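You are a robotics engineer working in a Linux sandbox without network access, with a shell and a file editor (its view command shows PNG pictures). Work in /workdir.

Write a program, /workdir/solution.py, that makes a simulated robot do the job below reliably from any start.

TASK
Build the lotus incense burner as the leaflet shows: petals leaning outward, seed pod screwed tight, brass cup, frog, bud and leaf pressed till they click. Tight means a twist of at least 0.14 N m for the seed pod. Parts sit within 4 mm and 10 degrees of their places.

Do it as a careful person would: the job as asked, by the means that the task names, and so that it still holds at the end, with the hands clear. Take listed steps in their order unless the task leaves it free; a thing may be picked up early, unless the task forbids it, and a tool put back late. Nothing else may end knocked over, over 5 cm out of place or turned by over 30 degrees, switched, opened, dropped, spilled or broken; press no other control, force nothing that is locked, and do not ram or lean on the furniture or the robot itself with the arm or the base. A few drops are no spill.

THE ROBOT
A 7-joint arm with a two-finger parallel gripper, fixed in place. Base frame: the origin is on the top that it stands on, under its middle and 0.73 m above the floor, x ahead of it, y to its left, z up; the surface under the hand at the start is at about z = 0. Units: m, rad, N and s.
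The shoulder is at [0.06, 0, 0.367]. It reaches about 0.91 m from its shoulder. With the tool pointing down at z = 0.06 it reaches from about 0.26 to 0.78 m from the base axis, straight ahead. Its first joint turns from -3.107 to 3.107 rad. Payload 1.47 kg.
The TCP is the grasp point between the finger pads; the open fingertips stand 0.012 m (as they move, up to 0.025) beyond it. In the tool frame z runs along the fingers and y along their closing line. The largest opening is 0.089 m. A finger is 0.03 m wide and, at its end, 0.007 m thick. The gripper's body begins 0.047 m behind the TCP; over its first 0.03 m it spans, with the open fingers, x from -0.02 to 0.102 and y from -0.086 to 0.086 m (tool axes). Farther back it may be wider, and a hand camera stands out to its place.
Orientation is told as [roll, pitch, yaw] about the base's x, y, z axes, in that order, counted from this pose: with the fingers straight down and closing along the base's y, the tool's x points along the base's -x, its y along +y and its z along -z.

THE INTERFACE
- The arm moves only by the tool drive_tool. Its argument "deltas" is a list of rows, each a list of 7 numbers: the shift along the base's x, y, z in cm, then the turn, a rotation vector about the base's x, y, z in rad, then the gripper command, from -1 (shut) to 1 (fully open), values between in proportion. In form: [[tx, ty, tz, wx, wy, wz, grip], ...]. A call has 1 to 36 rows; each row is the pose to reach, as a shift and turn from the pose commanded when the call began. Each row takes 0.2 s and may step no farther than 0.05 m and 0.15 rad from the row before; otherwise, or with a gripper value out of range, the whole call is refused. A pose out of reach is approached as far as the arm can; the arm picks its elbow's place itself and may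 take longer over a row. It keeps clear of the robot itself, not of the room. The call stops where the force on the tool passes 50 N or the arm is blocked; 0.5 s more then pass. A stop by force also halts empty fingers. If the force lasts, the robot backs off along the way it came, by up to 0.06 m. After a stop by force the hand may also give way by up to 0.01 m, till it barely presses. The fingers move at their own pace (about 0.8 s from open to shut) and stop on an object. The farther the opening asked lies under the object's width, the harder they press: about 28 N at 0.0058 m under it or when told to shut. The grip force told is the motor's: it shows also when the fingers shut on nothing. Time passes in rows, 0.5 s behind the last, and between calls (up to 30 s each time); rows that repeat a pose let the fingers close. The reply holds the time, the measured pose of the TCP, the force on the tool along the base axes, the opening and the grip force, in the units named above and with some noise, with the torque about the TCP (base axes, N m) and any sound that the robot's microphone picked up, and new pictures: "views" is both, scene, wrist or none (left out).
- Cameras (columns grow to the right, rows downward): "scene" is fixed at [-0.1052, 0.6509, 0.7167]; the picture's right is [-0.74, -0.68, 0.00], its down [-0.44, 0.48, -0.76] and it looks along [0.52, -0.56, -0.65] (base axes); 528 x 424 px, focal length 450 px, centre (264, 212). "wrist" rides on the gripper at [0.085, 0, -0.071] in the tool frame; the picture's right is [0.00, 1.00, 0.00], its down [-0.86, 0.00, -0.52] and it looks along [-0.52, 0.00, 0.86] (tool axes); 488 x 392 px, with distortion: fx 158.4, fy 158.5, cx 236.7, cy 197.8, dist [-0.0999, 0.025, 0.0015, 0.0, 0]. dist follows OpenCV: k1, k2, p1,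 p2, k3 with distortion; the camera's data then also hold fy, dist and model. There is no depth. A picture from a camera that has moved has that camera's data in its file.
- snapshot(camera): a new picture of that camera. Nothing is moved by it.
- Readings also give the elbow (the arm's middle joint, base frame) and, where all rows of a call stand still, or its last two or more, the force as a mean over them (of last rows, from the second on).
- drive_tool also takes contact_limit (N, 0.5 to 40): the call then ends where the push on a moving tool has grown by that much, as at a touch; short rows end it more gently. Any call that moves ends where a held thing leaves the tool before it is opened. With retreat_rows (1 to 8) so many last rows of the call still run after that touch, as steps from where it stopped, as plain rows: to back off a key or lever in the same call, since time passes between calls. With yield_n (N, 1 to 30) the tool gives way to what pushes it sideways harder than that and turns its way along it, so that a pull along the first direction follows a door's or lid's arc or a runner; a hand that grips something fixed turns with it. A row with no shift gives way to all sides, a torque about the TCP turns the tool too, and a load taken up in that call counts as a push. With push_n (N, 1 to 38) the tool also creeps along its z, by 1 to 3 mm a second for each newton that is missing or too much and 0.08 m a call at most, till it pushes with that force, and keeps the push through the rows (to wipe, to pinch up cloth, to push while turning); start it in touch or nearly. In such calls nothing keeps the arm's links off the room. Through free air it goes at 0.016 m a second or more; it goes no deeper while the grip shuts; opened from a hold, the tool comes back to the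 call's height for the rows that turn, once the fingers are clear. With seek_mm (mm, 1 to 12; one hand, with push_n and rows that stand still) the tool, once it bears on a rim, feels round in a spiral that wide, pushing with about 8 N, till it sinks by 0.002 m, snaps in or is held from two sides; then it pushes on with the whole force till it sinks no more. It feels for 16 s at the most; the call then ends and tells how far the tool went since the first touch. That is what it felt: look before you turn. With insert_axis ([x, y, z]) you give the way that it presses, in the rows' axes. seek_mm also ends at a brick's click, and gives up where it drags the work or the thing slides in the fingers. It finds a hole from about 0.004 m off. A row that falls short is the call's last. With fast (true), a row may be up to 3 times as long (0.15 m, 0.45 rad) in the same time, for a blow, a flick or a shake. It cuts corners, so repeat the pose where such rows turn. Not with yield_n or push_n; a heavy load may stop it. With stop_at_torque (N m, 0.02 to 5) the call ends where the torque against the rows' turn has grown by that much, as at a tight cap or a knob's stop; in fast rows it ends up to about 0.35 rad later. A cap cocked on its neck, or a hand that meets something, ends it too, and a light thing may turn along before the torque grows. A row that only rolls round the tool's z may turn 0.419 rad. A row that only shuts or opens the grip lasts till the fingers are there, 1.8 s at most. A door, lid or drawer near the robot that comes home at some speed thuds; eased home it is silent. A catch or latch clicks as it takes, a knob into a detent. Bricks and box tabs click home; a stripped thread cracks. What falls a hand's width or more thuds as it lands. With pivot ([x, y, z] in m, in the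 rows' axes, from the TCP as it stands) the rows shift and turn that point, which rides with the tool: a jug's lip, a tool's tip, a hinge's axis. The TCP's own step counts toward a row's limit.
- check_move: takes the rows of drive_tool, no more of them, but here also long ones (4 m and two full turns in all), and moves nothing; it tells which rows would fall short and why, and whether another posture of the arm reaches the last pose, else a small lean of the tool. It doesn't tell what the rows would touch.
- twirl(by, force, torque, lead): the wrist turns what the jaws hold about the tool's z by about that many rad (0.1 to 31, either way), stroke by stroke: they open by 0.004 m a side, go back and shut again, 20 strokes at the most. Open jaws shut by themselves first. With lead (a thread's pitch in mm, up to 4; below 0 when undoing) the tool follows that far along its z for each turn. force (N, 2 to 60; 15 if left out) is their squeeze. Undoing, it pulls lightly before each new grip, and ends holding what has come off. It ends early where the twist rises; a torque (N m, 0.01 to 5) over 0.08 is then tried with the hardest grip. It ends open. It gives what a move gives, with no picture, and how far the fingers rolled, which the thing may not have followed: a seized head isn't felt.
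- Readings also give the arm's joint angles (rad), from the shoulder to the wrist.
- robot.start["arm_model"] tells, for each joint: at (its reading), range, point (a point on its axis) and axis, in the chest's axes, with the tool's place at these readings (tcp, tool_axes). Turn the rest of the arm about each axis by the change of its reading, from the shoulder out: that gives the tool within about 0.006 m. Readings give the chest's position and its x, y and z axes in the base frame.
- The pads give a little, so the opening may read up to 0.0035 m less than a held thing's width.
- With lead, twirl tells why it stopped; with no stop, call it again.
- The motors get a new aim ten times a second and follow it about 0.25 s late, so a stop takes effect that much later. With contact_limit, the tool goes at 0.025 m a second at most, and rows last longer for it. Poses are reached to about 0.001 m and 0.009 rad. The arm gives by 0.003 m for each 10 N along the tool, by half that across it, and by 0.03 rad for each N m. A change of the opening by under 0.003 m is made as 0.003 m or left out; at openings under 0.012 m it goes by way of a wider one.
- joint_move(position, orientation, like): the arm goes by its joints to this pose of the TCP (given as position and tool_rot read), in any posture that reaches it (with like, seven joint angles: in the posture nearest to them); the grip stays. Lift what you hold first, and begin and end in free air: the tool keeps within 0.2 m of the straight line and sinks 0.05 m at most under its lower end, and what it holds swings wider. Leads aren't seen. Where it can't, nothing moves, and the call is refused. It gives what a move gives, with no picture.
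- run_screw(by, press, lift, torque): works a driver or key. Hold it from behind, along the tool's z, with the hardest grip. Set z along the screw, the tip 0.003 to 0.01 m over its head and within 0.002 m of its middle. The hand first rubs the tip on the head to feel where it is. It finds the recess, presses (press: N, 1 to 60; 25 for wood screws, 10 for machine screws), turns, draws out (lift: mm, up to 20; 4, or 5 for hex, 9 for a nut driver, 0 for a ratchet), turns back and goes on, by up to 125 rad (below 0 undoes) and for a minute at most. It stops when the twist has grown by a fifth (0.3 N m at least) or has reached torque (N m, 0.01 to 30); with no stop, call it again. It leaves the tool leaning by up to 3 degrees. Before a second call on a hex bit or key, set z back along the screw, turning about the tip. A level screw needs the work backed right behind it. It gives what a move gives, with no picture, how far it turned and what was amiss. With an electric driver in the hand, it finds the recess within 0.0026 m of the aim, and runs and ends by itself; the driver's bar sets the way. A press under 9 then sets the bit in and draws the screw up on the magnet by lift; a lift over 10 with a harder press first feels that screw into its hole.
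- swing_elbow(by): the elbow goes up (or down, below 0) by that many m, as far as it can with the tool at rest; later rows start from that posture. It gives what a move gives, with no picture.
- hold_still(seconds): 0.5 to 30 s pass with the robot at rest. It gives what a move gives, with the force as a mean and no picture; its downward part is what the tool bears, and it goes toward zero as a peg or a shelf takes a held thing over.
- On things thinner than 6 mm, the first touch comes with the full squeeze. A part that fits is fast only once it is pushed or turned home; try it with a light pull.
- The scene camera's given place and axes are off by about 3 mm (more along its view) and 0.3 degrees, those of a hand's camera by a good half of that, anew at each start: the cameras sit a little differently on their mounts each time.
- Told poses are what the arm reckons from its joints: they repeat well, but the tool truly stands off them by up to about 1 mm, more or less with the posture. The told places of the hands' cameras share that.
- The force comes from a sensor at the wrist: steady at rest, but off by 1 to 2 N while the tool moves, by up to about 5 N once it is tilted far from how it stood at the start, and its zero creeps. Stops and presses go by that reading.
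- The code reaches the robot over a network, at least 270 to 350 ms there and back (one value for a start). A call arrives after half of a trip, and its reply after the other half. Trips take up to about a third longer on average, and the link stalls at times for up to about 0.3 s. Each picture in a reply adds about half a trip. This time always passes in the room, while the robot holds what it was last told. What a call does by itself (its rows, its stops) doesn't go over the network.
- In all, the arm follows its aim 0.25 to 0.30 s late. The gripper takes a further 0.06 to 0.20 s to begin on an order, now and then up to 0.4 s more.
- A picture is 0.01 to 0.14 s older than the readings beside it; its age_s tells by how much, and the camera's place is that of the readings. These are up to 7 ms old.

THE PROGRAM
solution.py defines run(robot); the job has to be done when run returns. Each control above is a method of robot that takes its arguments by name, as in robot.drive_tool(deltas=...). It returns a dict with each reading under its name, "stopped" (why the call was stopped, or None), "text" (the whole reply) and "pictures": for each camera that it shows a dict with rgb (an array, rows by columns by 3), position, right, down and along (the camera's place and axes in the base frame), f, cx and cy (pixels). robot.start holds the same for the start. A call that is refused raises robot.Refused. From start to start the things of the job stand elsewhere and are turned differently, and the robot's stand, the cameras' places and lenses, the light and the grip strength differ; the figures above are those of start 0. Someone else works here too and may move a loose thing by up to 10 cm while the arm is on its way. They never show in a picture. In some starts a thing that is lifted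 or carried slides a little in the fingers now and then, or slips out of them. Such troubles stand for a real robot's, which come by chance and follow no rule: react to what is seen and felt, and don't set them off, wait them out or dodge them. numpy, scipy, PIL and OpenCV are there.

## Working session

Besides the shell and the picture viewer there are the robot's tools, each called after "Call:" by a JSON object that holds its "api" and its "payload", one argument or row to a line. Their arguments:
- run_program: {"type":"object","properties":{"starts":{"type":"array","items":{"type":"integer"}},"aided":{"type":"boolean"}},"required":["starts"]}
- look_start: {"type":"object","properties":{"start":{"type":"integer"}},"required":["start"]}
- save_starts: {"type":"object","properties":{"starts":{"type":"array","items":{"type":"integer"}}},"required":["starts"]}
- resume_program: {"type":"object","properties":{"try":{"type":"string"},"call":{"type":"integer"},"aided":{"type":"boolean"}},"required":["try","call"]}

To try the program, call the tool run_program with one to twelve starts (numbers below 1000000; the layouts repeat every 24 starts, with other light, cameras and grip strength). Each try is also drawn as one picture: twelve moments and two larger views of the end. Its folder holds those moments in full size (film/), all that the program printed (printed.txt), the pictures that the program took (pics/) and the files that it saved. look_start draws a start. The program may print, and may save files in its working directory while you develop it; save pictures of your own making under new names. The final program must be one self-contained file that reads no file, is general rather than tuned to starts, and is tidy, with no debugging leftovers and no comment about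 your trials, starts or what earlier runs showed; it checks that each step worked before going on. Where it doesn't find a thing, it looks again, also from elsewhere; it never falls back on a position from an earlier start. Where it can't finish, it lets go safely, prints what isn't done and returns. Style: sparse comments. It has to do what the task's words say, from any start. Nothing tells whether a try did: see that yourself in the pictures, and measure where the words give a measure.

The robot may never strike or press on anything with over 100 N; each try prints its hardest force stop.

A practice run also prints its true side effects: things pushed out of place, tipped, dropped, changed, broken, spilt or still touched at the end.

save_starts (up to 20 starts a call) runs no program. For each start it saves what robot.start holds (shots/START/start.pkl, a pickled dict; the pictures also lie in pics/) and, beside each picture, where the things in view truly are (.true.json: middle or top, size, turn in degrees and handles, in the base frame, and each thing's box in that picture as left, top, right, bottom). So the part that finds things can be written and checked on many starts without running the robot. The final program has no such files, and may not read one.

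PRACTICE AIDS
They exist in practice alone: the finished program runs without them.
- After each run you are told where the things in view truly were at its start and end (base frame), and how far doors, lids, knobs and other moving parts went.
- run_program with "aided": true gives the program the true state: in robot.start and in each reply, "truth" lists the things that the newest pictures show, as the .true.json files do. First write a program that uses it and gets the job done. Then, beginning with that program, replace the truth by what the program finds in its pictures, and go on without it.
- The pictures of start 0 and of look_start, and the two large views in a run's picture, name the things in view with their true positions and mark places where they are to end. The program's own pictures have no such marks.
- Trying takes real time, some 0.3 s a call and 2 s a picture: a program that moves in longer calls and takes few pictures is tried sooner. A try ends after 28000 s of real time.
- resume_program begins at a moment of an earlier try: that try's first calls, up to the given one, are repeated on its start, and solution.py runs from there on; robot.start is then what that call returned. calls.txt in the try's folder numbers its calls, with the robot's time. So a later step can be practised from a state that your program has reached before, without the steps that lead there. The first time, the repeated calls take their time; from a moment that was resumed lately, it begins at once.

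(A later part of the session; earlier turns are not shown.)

```bash
cd /workdir; cat src/60_world.py
```

```text
# ---------------------------------------------------------------- what stands where

class Fixture:
    """The dish or a rack; edges is the shape by which it is located."""

    def __init__(self, shape, edges, T):
        self.shape, self.edges, self.T = shape, edges, T


class Site:
    """A part's seat in a fixture, at a depth below the opening."""

    def __init__(self, fixture, seat, depth):
        self.fixture, self.seat, self.depth = fixture, seat, depth

    @property
    def T(self):
        return self.fixture.T @ self.seat if self.fixture else self.seat


class Part:
    def __init__(self, kind, T, merit, support):
        self.kind, self.T, self.merit, self.support = kind, T, merit, support
        self.site, self.left_at, self.troubles = None, None, 0

    @property
    def heart(self):
        return put(self.T, self.kind.heart)


class World:
    def __init__(self, chain, lens):
        self.chain, self.lens = chain, lens
        self.random = np.random.default_rng(1)
        self.racks, self.parts, self.snags, self.haunts = [], [], [], []
        self.dish = self.leaflet = self.wall = None

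    def peaks(self, views, paint, size, heights, centre, span, step, known=()):
        """Places where a patch of that paint may be, the likeliest first."""
        side = np.arange(-span, span + step / 2, step)
        points = lattice(side, side, heights) + centre * LEVEL
        score, free = np.zeros(len(points)), self.in_reach(points)
        score[free] = votes(views, paint, points[free], size, known)
        score = score.reshape(len(side), len(side), -1)
        best = score.max(-1)
        top = (best == ndimage.maximum_filter(best, max(int(0.6 * size / step), 3))) & (best > 0.04)
        places = points.reshape(score.shape + (3,))[(*np.nonzero(top), score.argmax(-1)[top])]
        return places[np.argsort(-best[top])]

    def ground(self, points):
        height = np.zeros(points.shape[:-1])
        for rack in self.racks:
            local = np.abs(put(inv(rack.T), points))
            height[(local[..., 0] < 0.105) & (local[..., 1] < 0.11)] = RACK_TOP
        if self.dish is not None:
            local = put(inv(self.dish.T), points)[..., :2] / MM
            for at, radius, z in (((0, 0), 118, 10), ((0, 0), 57, 27), ((0, 0), 35, 41),
                                  (GREEN_SOCKET, 10, 25), (PINK_SOCKET, 10, 25)):
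                height[norm(local - at, axis=-1) < radius] = z * MM
        return height

    def find_patch(self, views, paint, place, border):
        """The level pose near the place at which the border has that paint just inside it but not outside."""
        inner, outer = (border + by * unit(border * LEVEL) for by in (-0.012, 0.012))

        def merit(poses, _):
            return sum(sign * v.read(v.paint(paint, 1.5), v.pixels(put(poses, points))).mean(1)
                       for v in views for sign, points in ((1, inner), (-1, outer)))

        T = shift((place + self.random.normal(0, 0.035, (600, 3))) * LEVEL) @ yawed(np.arange(600.0))
        return climb(merit, T, (0, 0, 0), [(s * MM * LEVEL, s * 0.01 * UP) for s in (12, 8, 5, 3, 2, 1)],
                     self.random, 6)[0]

    def find_dish(self, views, centre, span):
        best = None
        covers = self.covers(seated=False)
        for place in self.peaks(views, GLAZE, 0.2, [0.012], centre, span, 0.015)[:4]:
            near = nearest_views(views, place, 3)
            if not near:
                continue
            T = self.find_patch(near, GLAZE, place, polar(np.arange(0, 6.28, 0.2), 0.119, 0.013))
            turned = T @ yawed(np.arange(0, 360, 1.0) * DEG)
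            score = sum(v.read(v.paint(paint, 1.5), v.pixels(put(turned, [(*np.multiply(at, MM), 0.023)])))[:, 0]
                        for v in near for paint, at in ((GREEN, GREEN_SOCKET), (PINK, PINK_SOCKET)))
            T = turned[ndimage.gaussian_filter1d(score, 3, mode='wrap').argmax()]
            T, _, support = fit(HUB, T, spread(T, 4 * MM, 0.3 * MM, 0.002, 0.04), near, (4, 3, 2, 2),
                                covers + self.seated_at(T), slack=2 * MM)
            if support > 0.35 and score.max() > 0.4 and (best is None or support > best[0]):
                best = support, T

    def calibrate(self, views):
        """Finds the camera's true seat on the hand, together with the dish."""
        centre = self.dish.T[:3, 3]
        views = [v for v in nearest_views(views, centre, 12) if unit(v.T[:3, 3] - centre)[2] > 0.6]
        for slack, reaches in ((2 * MM, (5, 4, 3, 2)), (0.25 * MM, (4, 3, 2, 2, 1.5, 1.5))):
            self.dish.T = fit(HUB, self.dish.T, spread(self.dish.T, 4 * MM, 0.3 * MM, 0.002, 0.03), views, reaches,
                              slack=slack, calibrate=slack < MM)[0]

    def find_racks(self, views):
        found = []
        for place in self.peaks(views, WOOD, 0.2, [RACK_TOP], self.dish.T[:3, 3], 0.45, 0.015)[:3]:
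            near = nearest_views(views, place, 4)
            if not near or any(norm(place - rack.T[:3, 3]) < 0.15 for rack in found):
                continue
            rough, options = self.find_patch(near, WOOD, place, PINK_RACK.meshes[0][-2]), []
            for shape, slots in ((PINK_RACK, PINK_SLOTS), (WHITE_RACK, WHITE_SLOTS)):
                for T in rough @ yawed(np.arange(4) * np.pi / 2):
                    T, _, support = fit(shape, T, spread(T, 0.01, 0.3 * MM, 0.002, 0.1), near, (6, 4, 2))
                    middles = put(T, slots[:, :3, 3])
                    dark = np.mean([np.clip(-v.read(v.tones(), v.pixels(middles))[:, 2], 0, 1) for v in near])
                    options.append((support + 0.3 * dark, support, Fixture(shape, shape, T)))
            _, support, rack = max(options, key=lambda option: option[0])
            if support > 0.35 and np.divide(*likeness(rack.shape, rack.T[None], near, 0))[0] > 0.3:
                found.append(rack)
        return found

    def move_fixture(self, fixture, T):
        fixture.T = T
        for part in self.parts:
            if part.site:
                part.T = part.site.T

    def find_line(self, views, inner, outer, poses, turn):
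        """The pose at which the inner points are most clearly brighter than the outer ones."""
        def merit(poses, stage):
            score = 0
            for view in views:
                level = view.kept('level', lambda: np.log(cv2.blur(view.rgb.mean(-1), (3, 3)) + 10))
                a, b = view.pixels(put(poses, inner)), view.pixels(put(poses, outer))
                step = np.clip(view.read(level, a) - view.read(level, b), -0.3, 0.45)
                plain = view.read(view.paint(TOP), b) + 0.3
                score += (step * plain * ~view.read(view.hand_mask(), a) * ~view.read(view.hand_mask(), b)).mean(1)
            return score
        steps = [(s * MM * LEVEL, s * turn * UP) for s in (12, 10, 8, 6, 4, 3, 2, 1)]
        return climb(merit, poses, (0, 0, 0), steps, self.random, 10)[0]

    def find_leaflet(self, views):
        """The leaflet's board, which faces the dish, and the wall behind it."""
        self.lens.board = None
        count, across, up = 4000, np.linspace(-0.2, 0.2, 15), np.linspace(0.01, 0.13, 5)
        away = heading(self.dish.T[:3, 3] - self.chain.foot) + self.random.uniform(-1.3, 1.3, count)
        places = self.random.uniform((0.13, -0.12, 0), (0.36, 0.12, 0), (count, 3))
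        poses = shift(self.dish.T[:3, 3]) @ yawed(away) @ pose(at=places)
        sides = lattice([0], (-1, 1), up)
        board = pitched(28.5 * DEG)
        inner = put(board, np.vstack([lattice([0], across, [0.007]), sides * (1, 0.203, 1)]))
        outer = np.vstack([lattice([-0.012], across, [0]), put(board, sides * (1, 0.222, 1))])
        T = self.find_line(views, inner, outer, poses, 0.005)
        self.leaflet = fit(LEAFLET, T, spread(T, 0.01, 0.5 * MM, 0.003, 0.04), nearest_views(views, T[:3, 3], 6),
                           (6, 4, 3, 2))[0]
        self.lens.board = self.leaflet @ pitched(28.5 * DEG)
        along = np.r_[-0.5:-0.24:0.03, 0.26:0.5:0.03]
        poses = self.leaflet @ shift(self.random.uniform((0.15, 0, 0), (0.26, 0, 0), (300, 3)))
        poses = poses @ yawed(self.random.uniform(-0.08, 0.08, 300))
        self.wall = self.find_line(views, lattice([0], along, [0.012]), lattice([-0.01], along, [0]), poses, 0.002)

    def seated_at(self, dish):
        return [(p.kind.shape, dish @ p.site.seat) for p in self.parts if self.is_built_in(p)]

    def is_built_in(self, part):
        return part.site is not None and part.site.fixture is self.dish

    def loose(self, kind=None):
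        return [part for part in self.parts if kind in (None, part.kind) and not self.is_built_in(part)]

    def covers(self, but=None, seated=True):
        return [(p.kind.shape, p.T) for p in self.parts if p is not but and (seated or not self.is_built_in(p))]

    def search(self, kind, place, views, wide=4 * MM, guess=None, but=None):
        """The part of that kind about that place that fits the views best, at rest or in any pose."""
        shape, count, random = kind.shape, 500, self.random
        hull = thinned(shape.hull, 6 * MM)
        scale = shape.size * views[0].focal[0] / norm(place - views[0].T[:3, 3])

        def merit(poses, stage):
            lowest = put(poses, hull)[..., 2].min(1)
            blur = round(0.06 * scale + 0.5) if stage < 0.4 else 0.7
            return likeness(shape, poses, views, blur, self.ground)[0] + 8 * np.minimum(lowest + 1.5 * MM, 0)

        def alike(A, B):
            points = [(0, 0, 0), 2 * shape.centre] if kind.round else hull
            return norm(put(A, points) - put(B, points), axis=1).mean() < 0.12 * shape.size

        def best(poses, free, most, handicap):
            steps = [(s * (0.3 * MM + 0.015 * shape.size) * (1 if free else LEVEL), s * 0.04 * (1 if free else UP))
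                     for s in (5, 5, 4, 3, 3, 2, 2, 1.5, 1)[::1 if free else 2]]
            tried = []
            for T in climb(merit, poses, kind.heart, steps, random, 24 if free else 6):
                if len(tried) < most and not any(alike(T, other) for other in tried):
                    tried.append(T)
                    doubt = spread(T, 3 * MM, *((3 * MM, 0.15) if free else (0.4 * MM, 0.025)), 0.15)
                    found.append(self.refine(kind, T, doubt, views, (3, 3, 2, 1.5), but))
                    found[-1].merit -= handicap

        found, turns = [], yawed(random.uniform(0, 2 * np.pi, count))
        places = place + random.normal(0, wide, (count, 3))
        for rank, T in enumerate(kind.rests(self.ground(place[None])[0])):
            if abs(put(T, kind.heart)[2] - place[2]) < 0.02 + 3 * wide:
                best(shift(places[:150] * LEVEL) @ turns[:150] @ T, False, 1 if kind.round else 2, 0.04 * min(rank, kind.spins))
        tilts = pose(random.normal(0, (0.3, 1.0, 0), (count, 3)) + (0, 0.5 * kind.lies.max(), 0))
        best(shift(places) @ turns @ tilts @ shift(-kind.heart), True, 4, 0.1 if kind.spins else 0.02)
        if guess is not None:
            found.append(self.refine(kind, guess, spread(guess, 3 * MM, 1 * MM, 0.05, 0.15), views, (3, 3, 2, 1.5), but))
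        return max(found, key=lambda part: part.merit)

    def refine(self, kind, T, doubt, views, reaches, but=None):
        def ground(points):
            height = self.ground(points)
            for other in self.parts:
                if self.is_built_in(other) and (other.kind, kind) in ((POD, CUP), (CUP, CONE)):
                    top = other.T[2, 3] + other.kind.shape.hull[:, 2].max()
                    height[norm((points - other.T[:3, 3]) * LEVEL, axis=-1) < 0.012] = top
            return height

        shape, covers = kind.shape, self.covers(but)
        T, _, support = fit(shape, T, doubt, views, reaches, covers, ground)
        score, total = likeness(shape, T[None], views, 0, ground)
        merit = support + np.clip(score[0] / total[0], -0.5, 1) - np.mean([halo(shape, T, v, covers) for v in views])
        return Part(kind, T, merit / 2 + 40 * min(put(T, shape.hull)[:, 2].min() + 2 * MM, 0), support)

    def in_reach(self, points):
        free = norm(points - self.chain.foot, axis=-1) < 0.82
        free &= (np.abs(points[..., :2] - (0, 0.04)) > (0.14, 0.175)).any(-1)
        if self.wall is not None:
            x, y, z = put(inv(self.leaflet), points).T
            free &= (put(inv(self.wall), points)[..., 0] < 0) & ~((x > 0.55 * z) & (np.abs(y) < 0.21))
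        return free

    def outside(self, points):
        """How far the points lie outside the part of the top on which the things of the job stand."""
        corners = [put(fixture.T, fixture.shape.hull) for fixture in [self.dish, *self.racks]]
        planes = ConvexHull(np.vstack(corners + self.haunts)[:, :2]).equations
        return (points[..., :2] @ planes[:, :2].T + planes[:, 2]).max(-1)

    def discover(self, kind, views, wanted, centre=None, span=0.62):
        """Adds parts of that kind that the views show, till there are enough good ones."""
        size = 2 * norm(np.ptp(kind.shape.meshes[0].reshape(-1, 3), axis=0)) / 3
        heights = [0.008, 0.02, 0.034, 0.048] + [0.075, 0.09, 0.105] * (kind in (BUD, LEAF))
        centre, tried, doubtful, good = self.dish.T[:3, 3] if centre is None else centre, [], [], []
        for _ in range(3):
            known, before = self.covers() + [(HUB, self.dish.T)], len(good)
            places = self.peaks(views, kind.shape.paints[0], size, heights, centre, span, max(size / 6, 4 * MM), known)
            for place in places[:wanted + 6]:
                near = nearest_views(views, place, 3)
                if not near or any(norm(place - other) < 0.008 for other in tried):
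                    continue
                tried.append(place)
                part = self.search(kind, place, near, 0.12 * size + 2 * MM)
                least = 0.35 if self.outside(part.heart) < 0.11 else 0.72 if kind is CUP else 0.5
                if part.merit > max(least, 0.6) and self.is_new(part):
                    good.append(part)
                    self.parts.append(part)
                    self.haunts.append(part.heart)
                elif part.merit > least:
                    doubtful.append(part)
                if len(good) == wanted:
                    return good
            if len(good) == before:
                break
        for part in sorted(doubtful, key=lambda part: -part.merit):
            if len(good) < wanted and self.is_new(part):
                good.append(part)
                self.parts.append(part)
        return good

    def is_new(self, part):
        return all(norm(part.heart - other.heart) > 0.014 for other in self.parts)
```

```bash
cd /workdir; cat src/70_plan.py src/75_scout.py
```

```text
# ---------------------------------------------------------------- choosing grips

def lead_in(T):
    """The poses by way of which the hand comes to T: raised, then drawn back."""
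    back = T @ shift(0, 0, -0.04)
    return shift(0.045 * UP) @ back, back


def squared_up(kind, T, across=None):
    """A round part's pose, spun so that its y lies level, or along that line."""
    if not kind.round or (across is None and abs(T[2, 2]) > 0.97):
        return T
    return T @ yawed(heading(T[:3, :3].T @ (np.cross(UP, T[:3, 2]) if across is None else across)) - np.pi / 2)


class Grips:
    """All ways to hold a kind of part: turns of the hand about the hold, each with a choice of spots on the pads."""

    def __init__(self, kind, hold, width):
        self.kind, self.hold, self.width = kind, hold, width
        by_tab = hold[2] < 0
        spins = np.arange(0, 360, 20) * DEG if kind.spins else np.array([0.0])
        leans = (np.arange(0, 181, 7.5) if kind.spins else np.arange(-120, 121, 6) + 180 * by_tab) * DEG
        spin, self.lean, side = lattice(spins, leans, (0, np.pi)).T
        self.turns = shift(self.hold) @ yawed(spin) @ pitched(self.lean) @ yawed(side) @ frame(TOOL_DOWN, (0, 0, 0))
        self.spins = len(spins) if kind.round else 1
        across, depth = lattice((0, 8, -8) if kind.spins else (0, 4, -4, 7, -7, 10, -10, 11, -11),
                                (2.5, 3.2, 4, 5, 6, 8, 11, 14)).T
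        self.offsets = np.c_[across * MM, 0 * across, depth * MM - fingertip(self.width)]
        self.cost = 0.012 * np.maximum(9 - depth, 0) ** 2 + 0.003 * np.abs(across)
        self.cost += (0.15 if kind.spins else 0.05) * np.maximum(np.abs(across) - 6, 0)
        self.turn_cost = (1.0 if kind.spins else 0.3) * np.abs(self.lean - np.pi * by_tab)
        if not kind.spins and not by_tab:
            eye = unit(put(self.turns, [CAMERA[:3, 3] - (0, 0, 0.015)])[:, 0] - kind.hold)
            self.turn_cost += np.exp(-(np.arccos(eye @ unit(kind.shape.meshes[0][-1, 0])) / (22 * DEG)) ** 2)
        self.wide = min(self.width + 9 * MM, WIDEST)
        self.taking, self.leaving = HandField(self.width, self.wide), HandField(self.width, self.width + 3 * MM)
        points, opened = kind.shape.points, HandField(self.wide, self.wide)
        side = np.abs(points[:, 1]) if not kind.spins else norm(points[:, :2], axis=1)
        wider = points[side > width / 2 + 1.5 * MM]
        own = [np.minimum(opened.room(put(inv(T), points), self.offsets), self.taking.room(put(inv(T), wider), self.offsets))
               for T in self.turns[:2 * len(leans)]]
        self.fits = np.tile(np.array(own) > 2.5 * MM, (len(spins), 1))

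    def only(self, in_tool):
        """The one grip in which a part is held."""
        one = copy(self)
        one.turns = yawed(np.arange(self.spins) * 20 * DEG) @ inv(squared_up(self.kind, in_tool, np.eye(3)[1]))
        one.lean = np.maximum(np.pi - tilt_of(one.turns) - 10 * DEG, 0)
        one.offsets, one.cost, one.turn_cost = np.zeros((1, 3)), np.zeros(1), np.zeros(self.spins)
        one.fits = np.ones((self.spins, 1), bool)
        return one

    def within(self, lean):
        """Which turns lean no farther than that, and let the camera see the foot of a stem past its head."""
        count = len(self.turns) // self.spins
        good = np.abs(self.lean[:count]) <= lean + 1e-6
        if self.kind in (BUD, LEAF):
            head, width = self.kind.holds[0]
            eyes = put(self.turns[:count], [CAMERA[:3, 3] + self.offsets.mean(0)])[:, 0]
            good &= norm(eyes * LEVEL, axis=1) * head[2] > (width / 2 + 6 * MM) * eyes[:, 2]
        return good[:, None]

    def costs(self, T, space, near, field, allowed):
        """For the part at T the cost of each allowed grip, infinite where it can't be had, and the arm's postures."""
        poses, allowed = T @ self.turns, allowed & self.fits
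        costs, postures = np.full(self.fits.shape, np.inf), np.zeros((len(poses), 7))
        i = np.flatnonzero(allowed.any(1) & (poses[:, 2, 2] < -0.2))
        if len(i):
            room, floor = space.hand_room(poses[i], self.offsets, field)
            free = allowed[i] & (room > 0.9 * MM) & (floor > -0.5 * MM)
            cost = 150 * np.maximum(6 * MM - room, 0) + 700 * np.maximum(2 * MM - room, 0)
            costs[i] = np.where(free, cost + 100 * np.maximum(3 * MM - floor, 0), np.inf)
            i = i[free.any(1)]
        if len(i):
            poses = poses[i] @ pose(at=self.offsets[(costs[i] + self.cost).argmin(1)])
            postures[i], cost = space.approaches(poses, lead_in(poses)[0], near)
            cost += self.turn_cost[i] / 2 + 1.2 * space.hides(put(T, self.hold), poses)
            if field is self.leaving:
                cost += 50 * np.maximum(0.57 - unit(put(poses, [CAMERA[:3, 3]])[:, 0] - T[:3, 3])[:, 2], 0) ** 2
            costs[i] += cost[:, None]
        return costs, postures


class Options:
    """The grips that can be had on a part at one pose; a round part's spin is left free."""

    def __init__(self, grips, T, space, near, field, allowed=True):
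        self.grips, self.T = grips, squared_up(grips.kind, T)
        allowed = np.broadcast_to(allowed, (len(grips.turns) // grips.spins, len(grips.offsets)))
        costs, self.postures = grips.costs(self.T, space, near, field, np.tile(allowed, (grips.spins, 1)))
        costs = costs.reshape(-1, *allowed.shape)
        self.costs, self.turn = costs.min(0), costs.argmin(0) * len(allowed) + np.arange(len(allowed))[:, None]
        self.open = np.isfinite(self.costs)

    def reach(self, grip):
        """The tool's pose in that grip, and the arm's posture on the way there."""
        turn = self.turn[grip]
        return self.T @ self.grips.turns[turn] @ shift(self.grips.offsets[grip[1]]), self.postures[turn]


class Plan:
    """A grip that takes a part to a site, from where it is or else from the hand."""

    def __init__(self, take, leave, site, extra):
        costs = leave.costs + leave.grips.cost + (take.costs if take else 0)
        grip = np.unravel_index(costs.argmin(), costs.shape)
        self.cost, self.site, self.grips = costs.min() + extra, site, leave.grips
        self.take, self.leave = take and take.reach(grip), leave.reach(grip)


def cheapest(plans):
    return min(plans, key=lambda plan: plan.cost)


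class Planner:
    """Finds the next move of a part toward the dish: straight there, into a rack for a new grip, or to a free spot."""

    def __init__(self, clutter, step, part, near):
        self.world, self.space, self.step, self.part, self.near = clutter.world, clutter.space(part), step, part, near
        self.kind, self.grips = part.kind, step.grips[0]
        self.ends = self.endings(self.grips)
        self.stands = None

    def taking(self, grips, T, allowed=True):
        return Options(grips, T, self.space, self.near, grips.taking, allowed)

    def leaving(self, grips, T, allowed=True):
        return Options(grips, T, self.space, self.near, grips.leaving, allowed)

    def endings(self, grips):
        return [self.leaving(grips, site.T, grips.within(self.step.lean)) for site in self.step.sites]

    def direct(self, take, ends):
        """The best move into the dish, where the hardest seats come first."""
        return cheapest(Plan(take, end, site, -1.3 * min(best.costs.min(), 5))
                        for end, best, site in zip(ends, self.ends, self.step.sites))

    def is_free(self, T):
        points = put(T, thinned(self.kind.shape.points, 5 * MM))
        points = points[points[:, 2] > self.world.ground(points) + 8 * MM]
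        return self.space.others.query(points)[0].min() > 7 * MM

    def holders(self):
        """The free slots or holes of the racks that take the part, each with the cost of going on from there."""
        if self.stands is None:
            seats = {(PINK_PETAL, PINK_RACK): PINK_SLOTS, (WHITE_PETAL, WHITE_RACK): WHITE_SLOTS}
            sites = [Site(rack, seat @ yawed(turn), TAB) for rack in self.world.racks
                     for seat in seats.get((self.kind, rack.shape), []) for turn in (0, np.pi)]
            sites += [Site(rack, shift(np.multiply((*hole, 3), MM)), 17 * MM) for rack in self.world.racks
                      for shape, hole in ((PINK_RACK, PINK_HOLE), (WHITE_RACK, WHITE_HOLE))
                      if rack.shape is shape and self.kind in (BUD, LEAF)]
            others = [put(T, shape.points) for shape, T in self.world.covers(self.part)]
            ending, self.stands = np.any([end.open for end in self.ends], 0), []
            for site in sites:
                if self.is_free(site.T) and all(norm((p - site.T[:3, 3]) * LEVEL, axis=1).min() > 0.011 for p in others):
                    onward = self.direct(self.taking(self.grips, site.T, ending), self.ends).cost + 1.5
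                    if np.isfinite(onward):
                        self.stands.append((site, self.leaving(self.grips, site.T, self.grips.within(np.pi)), onward))
        return self.stands

    def short_way(self, take):
        """The best move to the dish or a rack."""
        return cheapest([self.direct(take, self.ends)]
                        + [Plan(take, stand, site, onward) for site, stand, onward in self.holders()])

    def room(self, places, above):
        """The level distance of the places from all that rises over that height."""
        things = np.vstack([self.space.rough, self.space.fine])
        return cKDTree(things[(things[:, 2] > above) & (things[:, 2] < 0.12)] * LEVEL).query(places * LEVEL)[0]

    def spots(self, count):
        """Roomy flat places between the things of the job."""
        world, size = self.world, self.kind.shape.size
        side = np.arange(-0.5, 0.5, 0.015)
        places = lattice(side, side, [0]) + world.dish.T[:3, 3] * LEVEL
        places = places[(world.outside(places) < -0.02) & (norm(places - world.dish.T[:3, 3], axis=1) > 0.14)]
        places[:, 2] = world.ground(places)
        ring = places[:, None] + polar(np.arange(12) * np.pi / 6, size + 0.012)
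        places = places[(world.ground(ring) == places[:, 2:]).all(1) & world.in_reach(places)]
        room = np.where(places[:, 2] > 0, self.room(places, RACK_TOP + MM), self.room(places, 2 * MM))
        merit = np.minimum(room, 0.1) - 0.3 * np.abs(norm(places - world.chain.foot, axis=1) - 0.42)
        chosen = []
        for i in np.argsort(-merit):
            if room[i] > size + 0.01 and all(norm(places[i] - other) > 0.07 for other in chosen):
                chosen.append(places[i])
        return chosen[:count]

    def restings(self, grips, take):
        """Plans that set the part down elsewhere; a petal may also be left to tip over onto its back."""
        kind, found = self.kind, []
        ways = [[(tilt, tilt)] for tilt in kind.lies]
        if not kind.spins:
            ways[0] += [(tilt * DEG, kind.lies[0]) for tilt in (40, 95, 20, 110, 8, 120, 130)]
        for spot in self.spots(4) if take is None or take.open.any() else []:
            for way in ways:
                for turn in np.arange(0, 1 if kind.round and abs(np.sin(way[0][0])) < 0.1 else 360, 40) * DEG:
                    at = shift(spot) @ yawed(turn)
                    for left, rest in way:
                        site = Site(None, at @ kind.resting(left, 1.5 * MM), 0)
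                        plan = Plan(take, self.leaving(grips, site.T, take.open if take else True), site, left != rest)
                        if np.isfinite(plan.cost):
                            again = [self.taking(other, at @ kind.resting(rest)) for other in self.step.grips]
                            longer = min(options.costs.min() for options in again) + 12 + 4 * abs(rest)
                            plan.cost += 2 + min(self.short_way(again[0]).cost, longer)
                            found.append(plan)
                            break
            if any(plan.cost < 9 for plan in found):
                break
        return found

    def plan(self):
        """The best next move for the part from where it is."""
        take = self.taking(self.grips, self.part.T)
        best = self.direct(take, self.ends)
        if best.cost > 2 and take.open.any():
            best = self.short_way(take)
        for grips in self.step.grips:
            if best.cost > 7:
                best = cheapest([best, *self.restings(grips, self.taking(grips, self.part.T))])
        return best if np.isfinite(best.cost) else None

    def replan(self, grips, in_tool):
        """The best next move for the part as it is held."""
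        grips = grips.only(in_tool)
        best = self.direct(None, self.endings(grips))
        if best.cost > 1:
            best = cheapest([best] + [Plan(None, self.leaving(grips, site.T, grips.within(np.pi)), site, onward)
                                      for site, _, onward in self.holders()])
        if best.cost > 7:
            best = cheapest([best, *self.restings(grips, None)])
        return best if np.isfinite(best.cost) else None

    def drag(self):
        """How the shut fingers can draw a hemmed-in part into the open: tool pose, posture and shift."""
        world, heart, foot = self.world, self.part.heart, self.world.chain.foot
        points = put(self.part.T, thinned(self.kind.shape.points, 4 * MM))
        floor = world.ground(points).min()
        touch = heart * LEVEL + points[norm((points - heart) * LEVEL, axis=1) < 0.012, 2].max() * UP
        shifts = polar(np.arange(0, 360, 15)[:, None] * DEG, np.arange(0, 0.056, 0.005))
        room = self.room(points + shifts[..., None, :], floor + 6 * MM).min(-1)
        merit = np.minimum(room, 0.03) - 0.1 * np.abs(norm(heart + shifts - foot, axis=-1) - 0.42)
        merit -= np.maximum(world.outside(heart + shifts), 0)
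        merit[np.logical_or.accumulate(room < np.minimum(room[:, :1] - MM, 4 * MM), axis=1)] = -1
        shifts, merit = shifts[:, 3:].reshape(-1, 3), merit[:, 3:].ravel()
        for pull in shifts[np.argsort(-merit)[:(merit > -1).sum():4]][:6]:
            reach = self.reach_down(touch, 0, 30, pull)
            if reach:
                return *reach, pull
        return None

    def reach_down(self, point, opening, lean, onward):
        """The handiest tool pose with the fingertips at the point and room to go onward, and its posture."""
        turns = yawed(np.arange(0, 360, 15) * DEG)[:, None] @ pitched(np.arange(-lean, lean + 1, 10) * DEG)
        turns, field = turns.reshape(-1, 4, 4), HandField(opening, opening)
        poses = shift(point) @ turns @ frame(TOOL_DOWN, (0, 0, 0)) @ shift(0, 0, -fingertip(opening))
        postures, costs = self.space.approaches(poses, lead_in(poses)[0], self.near)
        room = np.min([self.space.hand_room(shift(share * onward) @ poses, np.zeros((1, 3)), field)[0][:, 0]
                       for share in (0, 0.5, 1)], 0)
        costs = np.where(room > 2 * MM, costs + 8 * tilt_of(turns) + 200 * np.maximum(0.01 - room, 0), np.inf)
        return (poses[costs.argmin()], postures[costs.argmin()]) if np.isfinite(costs.min()) else None


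# ---------------------------------------------------------------- looking about

class Scout:
    """Takes the camera about and keeps the world up to date."""

    def __init__(self, hand):
        self.hand, self.lens = hand, Lens()
        self.world, self.clutter = World(hand.chain, self.lens), None

    def picture(self, reply=None):
        reply = reply or self.hand.drive([self.hand.aim], views='wrist')
        return View(reply['pictures']['wrist'], self.lens, self.hand.width)

    def look(self, target, eyes, space):
        return [self.picture()] if self.hand.face(target, eyes, space) else []

    def look_down(self, spot, height, space):
        out = (spot - self.hand.chain.foot) * LEVEL
        eye = self.hand.chain.foot + unit(out) * np.clip(norm(out), 0.28, 0.6) + height * UP
        return self.look(spot, eye, space) or self.look(spot, eye - 0.08 * unit(out) + 0.04 * UP, space)

    def look_round(self, target, space, turn=0.0):
        """Two close views from opposite sides."""
        out = heading(target - self.hand.chain.foot) + turn
        views = []
        for side in (1, -1):
            for angles, radius, height in (((70, 90, 110), 0.11, 0.22), ((50, 90, 130, 155), 0.11, 0.28)):
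                view = self.look(target, target + polar(out + side * np.multiply(angles, DEG), radius, height), space)
                if view:
                    views += view
                    break
        return views

    def sweep(self, spots, height, space):
        """Views down on the spots, which are given as seen from the dish toward the wall."""
        world, foot = self.world, self.hand.chain.foot
        spots = put(shift(world.dish.T[:3, 3]) @ yawed(heading(world.wall[:3, 0])), [(*spot, 0) for spot in spots])
        spots = spots[np.argsort(heading(spots - foot))][::1 if self.hand.q[0] < 0 else -1]
        return [view for spot in spots if 0.2 < norm(spot - foot) < 0.9 for view in self.look_down(spot, height, space)]

    def balance(self, views):
        self.lens.light = table_colour(views)
        for view in views:
            view.cache.clear()

    def survey(self):
        world, foot, space = self.world, self.hand.chain.foot, Space(self.hand.chain)
        views, T = [], None
        for angle in (0, 50, -50, 100, -100, 25, -25):
            views += self.look_down(foot + polar(angle * DEG, 0.32), 0.42, space)
            if views:
                self.balance(views)
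                T = world.find_dish(views, foot, 0.6)
            if T is not None:
                break
        else:
            raise Setback('the dish is nowhere to be seen')
        world.dish = Fixture(DISH, HUB, T)
        for angle, radius in ((40, 0.42), (0, 0.4), (-40, 0.42)):
            views += self.look_down(foot + polar(heading(T[:3, 3] - foot) + angle * DEG, radius), 0.41, space)
        self.balance(views)
        world.calibrate(views)
        world.find_leaflet(views)
        self.clutter = Clutter(world)
        space = self.clutter.space()
        views += self.sweep([(-0.16, 0.24), (-0.16, -0.24), (0.14, 0.3), (0.14, -0.3), (-0.12, 0.48), (-0.12, -0.48),
                             (0.18, 0.5), (0.18, -0.5)], 0.37, space)
        views += self.look_round(T[:3, 3] + 0.04 * UP, space)
        self.balance(views)
        world.calibrate(views)
        world.find_leaflet(views)
        world.racks = world.find_racks(views)
        for kind, count in ((POD, 1), (BUD, 1), (LEAF, 1), (FROG, 1), (PINK_PETAL, 5), (WHITE_PETAL, 5), (CUP, 1),
                            (CONE, 1)):
            world.discover(kind, views, count)
            for view in views:
                view.cache.clear()
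        self.clutter = Clutter(world)
        self.clutter.carve(views)
        return views

    def search_for(self, kind, near=None):
        """Looks for a missing part: about the place where it was lost, then all over, from other places each time."""
        world = self.world
        for attempt in range(-2 if near is not None else 0, 3):
            space = self.clutter.space()
            if attempt < 0:
                views = self.look_round(near * LEVEL + 0.05 * UP, space, attempt + 2)
                views += self.look_down(near * LEVEL, 0.34, space)
                found = views and world.discover(kind, views, 1, near, 0.25)
            else:
                spots = lattice((-0.2, 0.14), (-0.5, -0.28, 0, 0.28, 0.5)) + world.random.uniform(-0.07, 0.07, (10, 2))
                views = self.sweep(spots, world.random.uniform(0.3, 0.38), space)
                found = views and world.discover(kind, views, 1)
            if found:
                self.clutter.carve(views)
                return
        raise Setback(f'the {kind.name} is nowhere to be seen')

    def find_again(self, fixture):
        world = self.world
        views = self.look_round(fixture.T[:3, 3] + 0.08 * UP, self.clutter.space())
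        if fixture is world.dish:
            T = world.find_dish(views, fixture.T[:3, 3], 0.2)
        else:
            T = next((rack.T for rack in world.find_racks(views) if rack.shape is fixture.shape), None)
        if T is not None:
            world.move_fixture(fixture, T)

    def see_fixture(self, fixture, views, wide=False):
        doubt = spread(fixture.T, (4 if wide else 1) * MM, 1 * MM, 0.002, 0.03 if wide else 0.006)
        T, _, support = fit(fixture.edges, fixture.T, doubt, views, (5, 3, 2, 1.5) if wide else (2, 1.5),
                            self.world.covers(), slack=(0.02 if len(views) == 1 else 0.25) * MM)
        if support > 0.35:
            self.world.move_fixture(fixture, T)
        return support > 0.35

    def update(self, part, views):
        """Finds a loose part anew in the views; if it isn't about where it was, the world forgets it."""
        world = self.world
        seen = world.refine(part.kind, part.T, spread(part.T, 3 * MM, 1 * MM, 0.05, 0.15), views, (3, 3, 2, 1.5), part)
        if seen.merit < 0.8:
            seen = world.search(part.kind, part.heart, views, 3 * MM, part.T, part)
        if part.left_at:
            placed = self.measure(seen, part.left_at, views, part)
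            seen = placed if placed.merit > seen.merit - 0.06 else seen
        if seen.merit < 0.5 and seen.support < 0.62:
            world.parts.remove(part)
            world.discover(part.kind, views, 1, part.heart, 0.16)
            return False
        part.T, part.merit, part.site = seen.T, seen.merit, None
        return True

    def inspect(self, part):
        """Looks closely at a part and its neighbours; returns the views."""
        world, place = self.world, part.heart
        views = self.look_round(place, self.clutter.space(), 0.5 * (part.troubles - 1))
        if not views:
            raise Setback(f'no view of the {part.kind.name}')
        if part.left_at:
            self.see_fixture(part.left_at.fixture, views, True)
        if not self.update(part, views):
            raise Setback(f'the {part.kind.name} is not where it was')
        for other in world.loose():
            if other is not part and norm(other.heart - place) < 0.1 and len(nearest_views(views, other.heart, 2)) > 1:
                self.update(other, views)
        self.clutter.carve(views)
        return views

    def measure(self, seen, site, views, but):
        """The part as the views show it, if it is taken to stand at the site with its heart as seen."""
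        T = site.T @ shift(0, 0, np.clip((inv(site.T) @ seen.T)[2, 3], 0, site.depth))
        if seen.kind in (BUD, LEAF):
            T = T @ pose(np.cross(UP, unit(put(inv(T), seen.heart))))
        return self.world.refine(seen.kind, T, spread(T, 0.8 * MM, 2 * MM, 0.07, 0.1), views, (4, 3, 2, 1.5), but)
```

```bash
cd /workdir; cat src/80_skills.py src/90_run.py
```

```text
# ---------------------------------------------------------------- handling

class Held:
    """A part in the fingers, with its pose as the camera and as the tool have it."""

    def __init__(self, part, grips):
        self.part, self.grips = part, grips
        self.in_camera = self.in_tool = self.support = self.planned = None


class Worker:
    def __init__(self, robot):
        self.robot, self.hand = robot, Hand(robot)
        self.scout = Scout(self.hand)
        self.world, self.held, self.tool = self.scout.world, None, None

    def confirm(self, part, hold, views):
        """Checks in the last of the views that the part is still there; tells how far its hold has shifted."""
        before, doubt = part.T, spread(part.T, 1.5 * MM, 1 * MM, 0.04, 0.06)
        seen = self.world.refine(part.kind, before, doubt, views[-1:], (4, 3, 2), part)
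        if seen.merit < 0.35 and seen.support < 0.45:
            raise Setback(f'the {part.kind.name} has moved')
        part.T = self.world.refine(part.kind, before, doubt, views, (3, 2, 1.5), part).T
        return shift(put(part.T, hold) - put(before, hold))

    def go(self, goal, speed, limit=5.0, **options):
        """A move on which nothing is to be touched."""
        reply = self.hand.move(goal, speed, contact_limit=limit, **options)
        self.check_grip()
        if gap(self.hand.at, goal)[0] > 3 * MM:
            raise Setback('the hand met something' if reply['stopped'] else 'the arm fell short')
        return reply

    def has_slipped(self):
        return self.held and self.hand.width < max(self.held.grips.width - 9 * MM, 4 * MM)

    def check_grip(self):
        if self.has_slipped():
            raise Setback(f'the {self.held.part.kind.name} slipped out')

    def approach(self, part, hold, views, T, posture, opening):
        """Takes the hand to just before T, watching the part on the way; returns T as the part then lies."""
        hand, scout = self.hand, self.scout
        raised, back = lead_in(T)
        hand.travel(raised, posture, scout.clutter.space())
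        if not hand.can_move(back, T):
            raise Setback('the grip is out of reach')
        hand.grip(opening)
        views.append(scout.picture())
        T = self.confirm(part, hold, views) @ T
        views.append(scout.picture(self.go(lead_in(T)[1], 0.025, views='wrist')))
        return self.confirm(part, hold, views) @ T

    def pick(self, part, plan, views):
        hand, scout, grips = self.hand, self.scout, plan.grips
        self.come_down(self.approach(part, grips.hold, views, *plan.take, grips.wide), grips)
        views.append(scout.picture())
        self.confirm(part, grips.hold, views)
        held = Held(part, grips)
        held.in_camera, held.in_tool = inv(views[-1].T) @ part.T, inv(hand.at) @ part.T
        hand.grip(max(grips.width - 12 * MM, 0))
        if abs(hand.width - grips.width + 0.7 * MM) > 3 * MM:
            self.let_go(grips.wide - hand.width)
            raise Setback(f'the fingers did not close on the {part.kind.name}')
        self.held, hand.load = held, put(held.in_tool, thinned(part.kind.shape.hull, 12 * MM))
        part.left_at = None
        self.go(shift(0.022 * (part.T[:3, 2] if tilt_of(part.T) < 0.15 else UP)) @ hand.aim, 0.025, 15)
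        self.see_held(scout.picture(hand.move(shift(0.04 * UP) @ hand.aim, 0.05, views='wrist')))

    def come_down(self, T, grips):
        """Goes to the grip; fingertips that have to get near the ground feel for it first."""
        hand = self.hand
        corners = put(T, grips.taking.corners)
        floor = (corners[:, 2] - self.world.ground(corners)).min()
        self.go(shift(max(3.5 * MM - floor, 0) * UP) @ T, 0.02, 3)
        if floor < 2.5 * MM:
            stopped = hand.move(shift(-(floor + 4 * MM) * UP) @ T, 0.004, contact_limit=2)['stopped']
            growth = (fingertip(grips.width) - fingertip(hand.width)) * -T[2, 2]
            hand.move(shift((max(floor, 0.2 * MM) + growth) * UP) @ hand.at if stopped else T)

    def drag(self, part, views, T, posture, pull):
        """Draws a lying part along the top under the shut fingertips."""
        hand = self.hand
        T = self.approach(part, part.kind.heart, views, T, posture, 0)
        self.go(shift(6 * MM * UP) @ T, 0.02, 3)
        if hand.move(shift(-0.012 * UP) @ T, 0.005, contact_limit=3)['stopped']:
            hand.drive(hand.line(shift(pull) @ hand.aim, 0.02), push_n=4, contact_limit=8)
            part.T, hand.aim = shift((hand.at - T)[:3, 3] * LEVEL) @ part.T, hand.at
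        hand.move(lead_in(hand.aim)[0], 0.05)

    def see_held(self, view):
        """Measures the held part, which may have slid or swung between the pads."""
        self.check_grip()
        held, part, hand = self.held, self.held.part, self.hand

        def measure(T, sizes, reaches):
            axes = np.kron(np.eye(2), T[:3, :3].T @ hand.at[:3, :3])
            axes[:3] += np.cross(held.grips.hold, np.eye(3)).T @ axes[3:]
            return self.world.refine(part.kind, T, axes @ np.diag(np.square(sizes)) @ axes.T, [view], reaches, part)

        T, fresh = view.T @ held.in_camera, held.support is None
        loose = np.array([1 * MM, 1.5 * MM, 1 * MM, 0.05, 0.06, 0.05])
        doubt = loose * ((0.4, 1, 0.4, 1, 0.4, 1) if part.kind.spins else 1)
        if fresh:
            seen = measure(T, doubt, (5, 3, 2, 1.5))
        else:
            seen = measure(T, doubt * (0.5, 0.2, 0.5, 0.2, 0.5, 0.2), (3, 2, 1.5))
        if seen.support < (0.6 if fresh else 0.85 * held.support):
            hold, axes = put(T, held.grips.hold), hand.at[:3, :3]
            slides = lattice((0, -5 * MM, 5 * MM), [0], (0, -4 * MM, 4 * MM, 8 * MM)) @ axes.T
            tries = [measure(shift(slide) @ about(hold, swing * axes[:, 1]) @ T, 2 * loose, (6, 4, 3, 2))
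                     for slide in slides for swing in (0, -0.3, 0.3)]
            best = max(tries, key=lambda other: other.support - 10 * norm(put(other.T, held.grips.hold) - hold))
            if best.support > max(seen.support + 0.12, 0.5) and drift(part.kind.shape, seen.T, best.T, view) > 1:
                seen, fresh = best, True
        part.T, held.in_tool = seen.T, inv(hand.at) @ seen.T
        hand.load = put(held.in_tool, thinned(part.kind.shape.hull, 12 * MM))
        if fresh or drift(part.kind.shape, T, seen.T, view) > 0.7:
            held.in_camera, held.support = inv(view.T) @ seen.T, seen.support

    def observe(self, site, reply=None, wide=False):
        """Measures held part and fixture in one picture; tells how high the part is over its seat."""
        held, view = self.held, self.scout.picture(reply)
        self.see_held(view)
        if site.fixture and not self.scout.see_fixture(site.fixture, [view], wide) and wide:
            self.scout.find_again(site.fixture)
            raise Setback('the dish or rack is not where it was')
        off = norm(put(held.in_tool, [(0, 0, 0), held.grips.hold]) - held.planned, axis=1)
        if site.fixture and (off > (9 * MM + 0.1 * norm(held.grips.hold), 5 * MM)).any():
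            raise Setback(f'the {held.part.kind.name} slid in the fingers')
        return put(inv(site.T), held.part.T[:3, 3])[2]

    def steer(self, goal):
        """The tool pose that takes the held part to the goal; a round part keeps its spin."""
        part = self.held.part
        if part.kind.round:
            goal = goal @ yawed(rotvec(inv(goal) @ part.T)[2])
        return goal @ inv(part.T) @ self.hand.aim

    def bring(self, site, tool, posture):
        """Carries the held part to just over the site."""
        hand, held = self.hand, self.held
        held.planned = put(inv(tool) @ site.T, [(0, 0, 0), held.grips.hold])
        hand.travel(shift(0.08 * UP) @ tool, posture, self.scout.clutter.space(held.part))
        self.observe(site, wide=True)
        if not hand.can_move(self.steer(site.T)):
            raise Setback('the place is out of reach')
        for height, speed in ((0.022, 0.025), (0.004, 0.02))[:2 if site.fixture else 1]:
            self.observe(site, self.go(self.steer(shift((site.depth + height) * UP) @ site.T), speed, views='wrist'))

    def push(self, site, far, force):
        """Pushes the held part toward its seat, up to that force; tells how high it is then."""
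        goal = shift(-(far + 0.45 * MM * force) * site.T[:3, 2]) @ self.hand.aim
        return self.observe(site, self.hand.move(goal, 0.005, contact_limit=force, views='wrist'))

    def insert(self, site, is_in):
        """Lowers the held part into the opening, trying round about where it meets the rim."""
        hand, axis = self.hand, site.T[:3, 2]
        across = unit(hand.at[:3, 1] * LEVEL)
        for attempt in range(16):
            x, y, _ = polar(2.4 * attempt, np.sqrt(max(attempt - 2, 0)) * MM)
            aside = 0.7 * x * np.cross(UP, across) + 0.4 * y * across
            hand.move(self.steer(shift(aside + (site.depth + 2.5 * MM) * axis) @ site.T), 0.02)
            height = self.push(site, site.depth + 3 * MM, 3)
            for force, entered in ((5, 0.7 * MM), (9, 3 * MM)):
                while height < site.depth - entered:
                    before, height = height, self.push(site, max(height, 0) + 1 * MM, force)
                    if height > before - 0.7 * MM:
                        break
                if is_in(inv(site.T) @ self.held.part.T):
                    return
            lift = shift(max(site.depth + 3 * MM - height, 2 * MM) * axis)
            self.observe(site, hand.move(lift @ hand.aim, 0.02, contact_limit=12, views='wrist'))
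        raise Setback(f'the {self.held.part.kind.name} does not go in')

    def reach_down(self, planner, views, point, opening, lean):
        """Takes the fingertips to just before a point of the planner's part; returns the tool pose there."""
        reach = planner.reach_down(put(planner.part.T, point), opening, lean, -8 * MM * UP)
        if reach is None:
            raise Setback(f'no way down to the {planner.kind.name}')
        self.tool = reach[0]
        return self.approach(planner.part, point, views, *reach, opening)

    def screw(self, planner, views):
        """Turns the pod tight on its stud."""
        hand = self.hand
        T = self.reach_down(planner, views, 24 * MM * UP, planner.grips.wide, 0)
        self.go(shift((self.world.dish.T - T)[:3, 3] * LEVEL) @ T, 0.02, 3)
        try:
            for _ in range(5):
                reply = hand.call(self.robot.twirl, by=9, force=20, torque=TWIST, lead=2)
                hand.aim, hand.opening = hand.at, hand.width
                if 'torque asked for' in reply['text']:
                    break
            tight = self.is_tight(planner.grips.width)
        finally:
            self.let_go(9 * MM)
        self.scout.find_again(self.world.dish)
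        if not tight:
            raise Setback('the seed pod does not come tight')

    def is_tight(self, width):
        """Turns the pod on in small steps till the twist is plain, bearing down so that the dish stays put."""
        hand, twists = self.hand, [0.0]
        free = hand.force[2]
        hand.grip(width - 12 * MM)
        for _ in range(24):
            borne = hand.reply.get('mean force', hand.force)[2] - free
            sink = np.clip((9 - borne) / 14, -0.4, 0.5) * MM
            twists.append(hand.drive([shift(-sink * UP) @ hand.aim @ yawed(0.012)] * 4)['torque'][2])
            if min(twists[-2:]) > 1.2 * TWIST:
                return True
        return False

    def press(self, planner, views):
        """Presses a part with the shut fingertips till it clicks."""
        hand, part = self.hand, planner.part
        points = part.kind.shape.points
        top = points[norm(points * LEVEL, axis=1) < 0.01, 2].max() * UP
        T = self.reach_down(planner, views, top, 0, 30 * (part.kind is not CUP))
        self.go(shift((5 * MM + 0.015 * np.sin(np.pi - tilt_of(T))) * UP) @ T, 0.02, 3)
        hand.move(shift(-0.01 * UP) @ T, 0.005, contact_limit=3)
        leaning = part.T[:3, :3] @ top * LEVEL
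        if norm(leaning) > 3 * MM:
            hand.move(shift(-leaning - 1 * MM * UP) @ hand.aim, 0.008, contact_limit=10)
        for force in (14, 26, 40):
            if hand.clicks == planner.step.clicks:
                hand.move(shift(-(8 + 0.4 * force) * MM * UP) @ hand.aim, 0.005, contact_limit=force)
        hand.move(shift(0.015 * UP) @ hand.aim, 0.02)
        hand.move(lead_in(hand.aim)[0], 0.05)
        if hand.clicks == planner.step.clicks:
            raise Setback(f'the {part.kind.name} does not click')

    def let_go(self, spare):
        """Opens the fingers and draws back; returns the view from there."""
        hand = self.hand
        self.held, hand.load = None, np.zeros((0, 3))
        hand.grip(min(max(hand.opening, hand.width + spare), WIDEST))
        hand.move(hand.aim @ shift(0, 0, -0.03), 0.025)
        return self.scout.picture(hand.move(shift(0.04 * UP) @ hand.aim @ shift(0, 0, -0.02), views='wrist'))

    def lay_down(self, goal):
        hand, held = self.hand, self.held
        hand.move(shift(6 * MM * UP) @ goal, 0.02, contact_limit=3)
        hand.move(shift(-4 * MM * UP) @ goal, 0.005, contact_limit=2.5)
        held.part.T = hand.at @ held.in_tool
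        return self.let_go(8 * MM)


# ---------------------------------------------------------------- the job

TWIST = 0.19
# Kind, seats in the dish, depth of the fit, greatest lean of the hand, what makes it fast.
STEPS = ((POD, [shift(0, 0, 41 * MM)], 14, 10, Worker.screw),
         (CUP, [shift(0, 0, 76.5 * MM)], 6.3, 25, Worker.press),
         (PINK_PETAL, PINK_SEATS, 13, 70, None),
         (WHITE_PETAL, WHITE_SEATS, 13, 70, None),
         (FROG, [shift(np.multiply((*PEG, 10.5), MM)) @ yawed(np.pi)], 9.5, 33, Worker.press),
         (BUD, [shift(np.multiply((*PINK_SOCKET, 10.5), MM))], 14.5, 45, Worker.press),
         (LEAF, [shift(np.multiply((*GREEN_SOCKET, 10.5), MM))], 14.5, 45, Worker.press),
         (CONE, [shift(0, 0, 88 * MM)], 7.5, 33, None))


def is_sunk(T):
    return T[2, 3] < 3 * MM


class Step:
    """One step of the leaflet; sites are the seats that are still empty, clicks those heard before it."""

    def __init__(self, dish, clicks, kind, seats, depth, lean, fasten):
        self.kind, self.clicks, self.lean, self.fasten = kind, clicks, lean * DEG, fasten
        self.sites = [Site(dish, seat, depth * MM) for seat in seats]
        self.grips = [Grips(kind, *hold) for hold in kind.holds]
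        self.patience, self.has_searched = 14 + 8 * len(seats), False
        self.loose = {POD: 7, CUP: 6.5, FROG: 7.5, BUD: 11.5, LEAF: 11.5}.get(kind, 3) * MM

    def is_in(self, T):
        """Whether a held part, at that pose against its site, may be let go."""
        return T[2, 3] < self.loose and (self.kind is not CUP or norm(T[:2, 3]) < 0.7 * MM)

    def site_at(self, T):
        """The empty site at which a part in that pose sits, or is ready to be made fast."""
        for site in self.sites:
            off = inv(site.T) @ T
            if (norm(off[:2, 3]) < 2.5 * MM and -3 * MM < off[2, 3] < self.loose + bool(self.fasten) * MM
                    and tilt_of(off) < (18 if self.fasten else 8) * DEG
                    and (self.kind.round or abs(heading(off[:3, 0])) < 9 * DEG)):
                return site
        return None


class Job(Worker):
    def choose(self, step):
        """The handiest part for the step."""
        world = self.world
        if len(world.loose(step.kind)) < (1 if step.has_searched else len(step.sites)):
            try:
                self.scout.search_for(step.kind)
            except Setback:
                step.has_searched, step.patience = True, step.patience - 6
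                raise
        return min(world.loose(step.kind),
                   key=lambda p: (not step.site_at(p.T), p.troubles, p.merit < 0.6, tilt_of(p.T) > 0.2, -p.merit))

    def take(self, step):
        """Picks up a part and returns the plan for it, unless it has to be freed first or is at its site already."""
        part = self.choose(step)
        part.troubles += 1
        views = self.scout.inspect(part)
        planner, site = Planner(self.scout.clutter, step, part, self.hand.q), step.site_at(part.T)
        if site and (part.troubles % 4 or step.kind is POD):
            if step.fasten and self.hand.clicks == step.clicks:
                step.fasten(self, planner, views)
            return self.tick(step, part, site)
        plan = planner.plan()
        if plan is None or plan.cost > 9:
            if any(other.troubles < part.troubles for other in self.world.loose(step.kind)):
                return None
            drag = (plan is None or plan.cost > 20) and tilt_of(part.T) > 0.2 and planner.drag()
            if drag:
                self.tool = drag[0]
                return self.drag(part, views, *drag)
        if plan is None:
            raise Setback(f'no grip on the {part.kind.name}')
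        self.tool = plan.take[0]
        self.pick(part, plan, views)
        return plan

    def tick(self, step, part, site):
        part.site, part.left_at, part.T = site, None, site.T
        step.sites.remove(site)

    def advance(self, step):
        """Takes one part one move on toward the dish."""
        world, scout, self.tool = self.world, self.scout, None
        if self.held:
            self.see_held(scout.picture())
            plan = Planner(scout.clutter, step, self.held.part, self.hand.q).replan(self.held.grips, self.held.in_tool)
            if plan is None:
                return self.put_aside(step)
        else:
            plan = self.take(step)
            if plan is None:
                return
        part, site, self.tool = self.held.part, plan.site, plan.leave[0]
        self.bring(site, *plan.leave)
        if site.fixture is None:
            self.lay_down(self.steer(site.T))
            return self.find_fallen(part)
        final = site.fixture is world.dish
        self.insert(site, step.is_in if final else is_sunk)
        part.T = part.T if final and step.fasten else site.T
        part.left_at, part.troubles = site, 0 if final else part.troubles - 1
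        view = self.let_go((4.5 if final else 8) * MM)
        if not final:
            part.site = site
        elif not step.fasten:
            scout.see_fixture(site.fixture, [view], True)
            seen = scout.measure(part, site, [view], part)
            if seen.support > 0.45 and step.site_at(seen.T) is site:
                self.tick(step, part, site)

    def find_fallen(self, part):
        self.world.parts.remove(part)
        self.scout.search_for(part.kind, part.heart)

    def put_aside(self, step):
        """Sets the held part down on a free spot, whichever way up it is."""
        hand, held, scout = self.hand, self.held, self.scout
        space = scout.clutter.space(held.part)
        spots = Planner(scout.clutter, step, held.part, hand.q).spots(3)
        T = (shift(spots)[..., None, :, :] @ yawed(np.arange(0, 360, 30) * DEG)).reshape(-1, 4, 4) @ frame(TOOL_DOWN, (0, 0, 0))
        T = shift((max(hand.load[:, 2].max(), fingertip(hand.width)) + 0.08) * UP) @ T
        q, cost = space.postures(T, hand.q)
        hand.travel(T[cost.argmin()], q[cost.argmin()], space)
        self.lay_down(shift(-0.08 * UP) @ hand.aim)
        self.find_fallen(held.part)

    def recover(self):
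        """Gets the hand clear, and looks for a part that has slipped out."""
        hand, held = self.hand, self.held
        hand.aim = hand.at
        if self.has_slipped():
            held.part.T, self.held, hand.load = hand.at @ held.in_tool, None, np.zeros((0, 3))
            hand.move(shift(0.05 * UP) @ hand.aim @ shift(0, 0, -0.02), 0.04)
            return self.find_fallen(held.part)
        self.world.snags += [] if self.tool is None else [self.tool]
        if hand.at[2, 3] < 0.2:
            hand.move(hand.aim @ shift(0, 0, 0 if held else -0.03), 0.03)
            hand.move(shift(0.06 * UP) @ hand.aim, 0.03)

    def build(self):
        self.scout.survey()
        for row in STEPS:
            step = Step(self.world.dish, self.hand.clicks, *row)
            while step.sites:
                step.patience -= 1
                if step.patience < 0:
                    raise Setback(f'the {step.kind.name} and the steps after it')
                try:
                    self.advance(step)
                except Setback as setback:
                    print(f'{step.kind.name}: {setback}')
                    with suppress(Setback):
                        self.recover()


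def run(robot):
    try:
        Job(robot).build()
    except Setback as setback:
        print(f'Not done: {setback}.')
```

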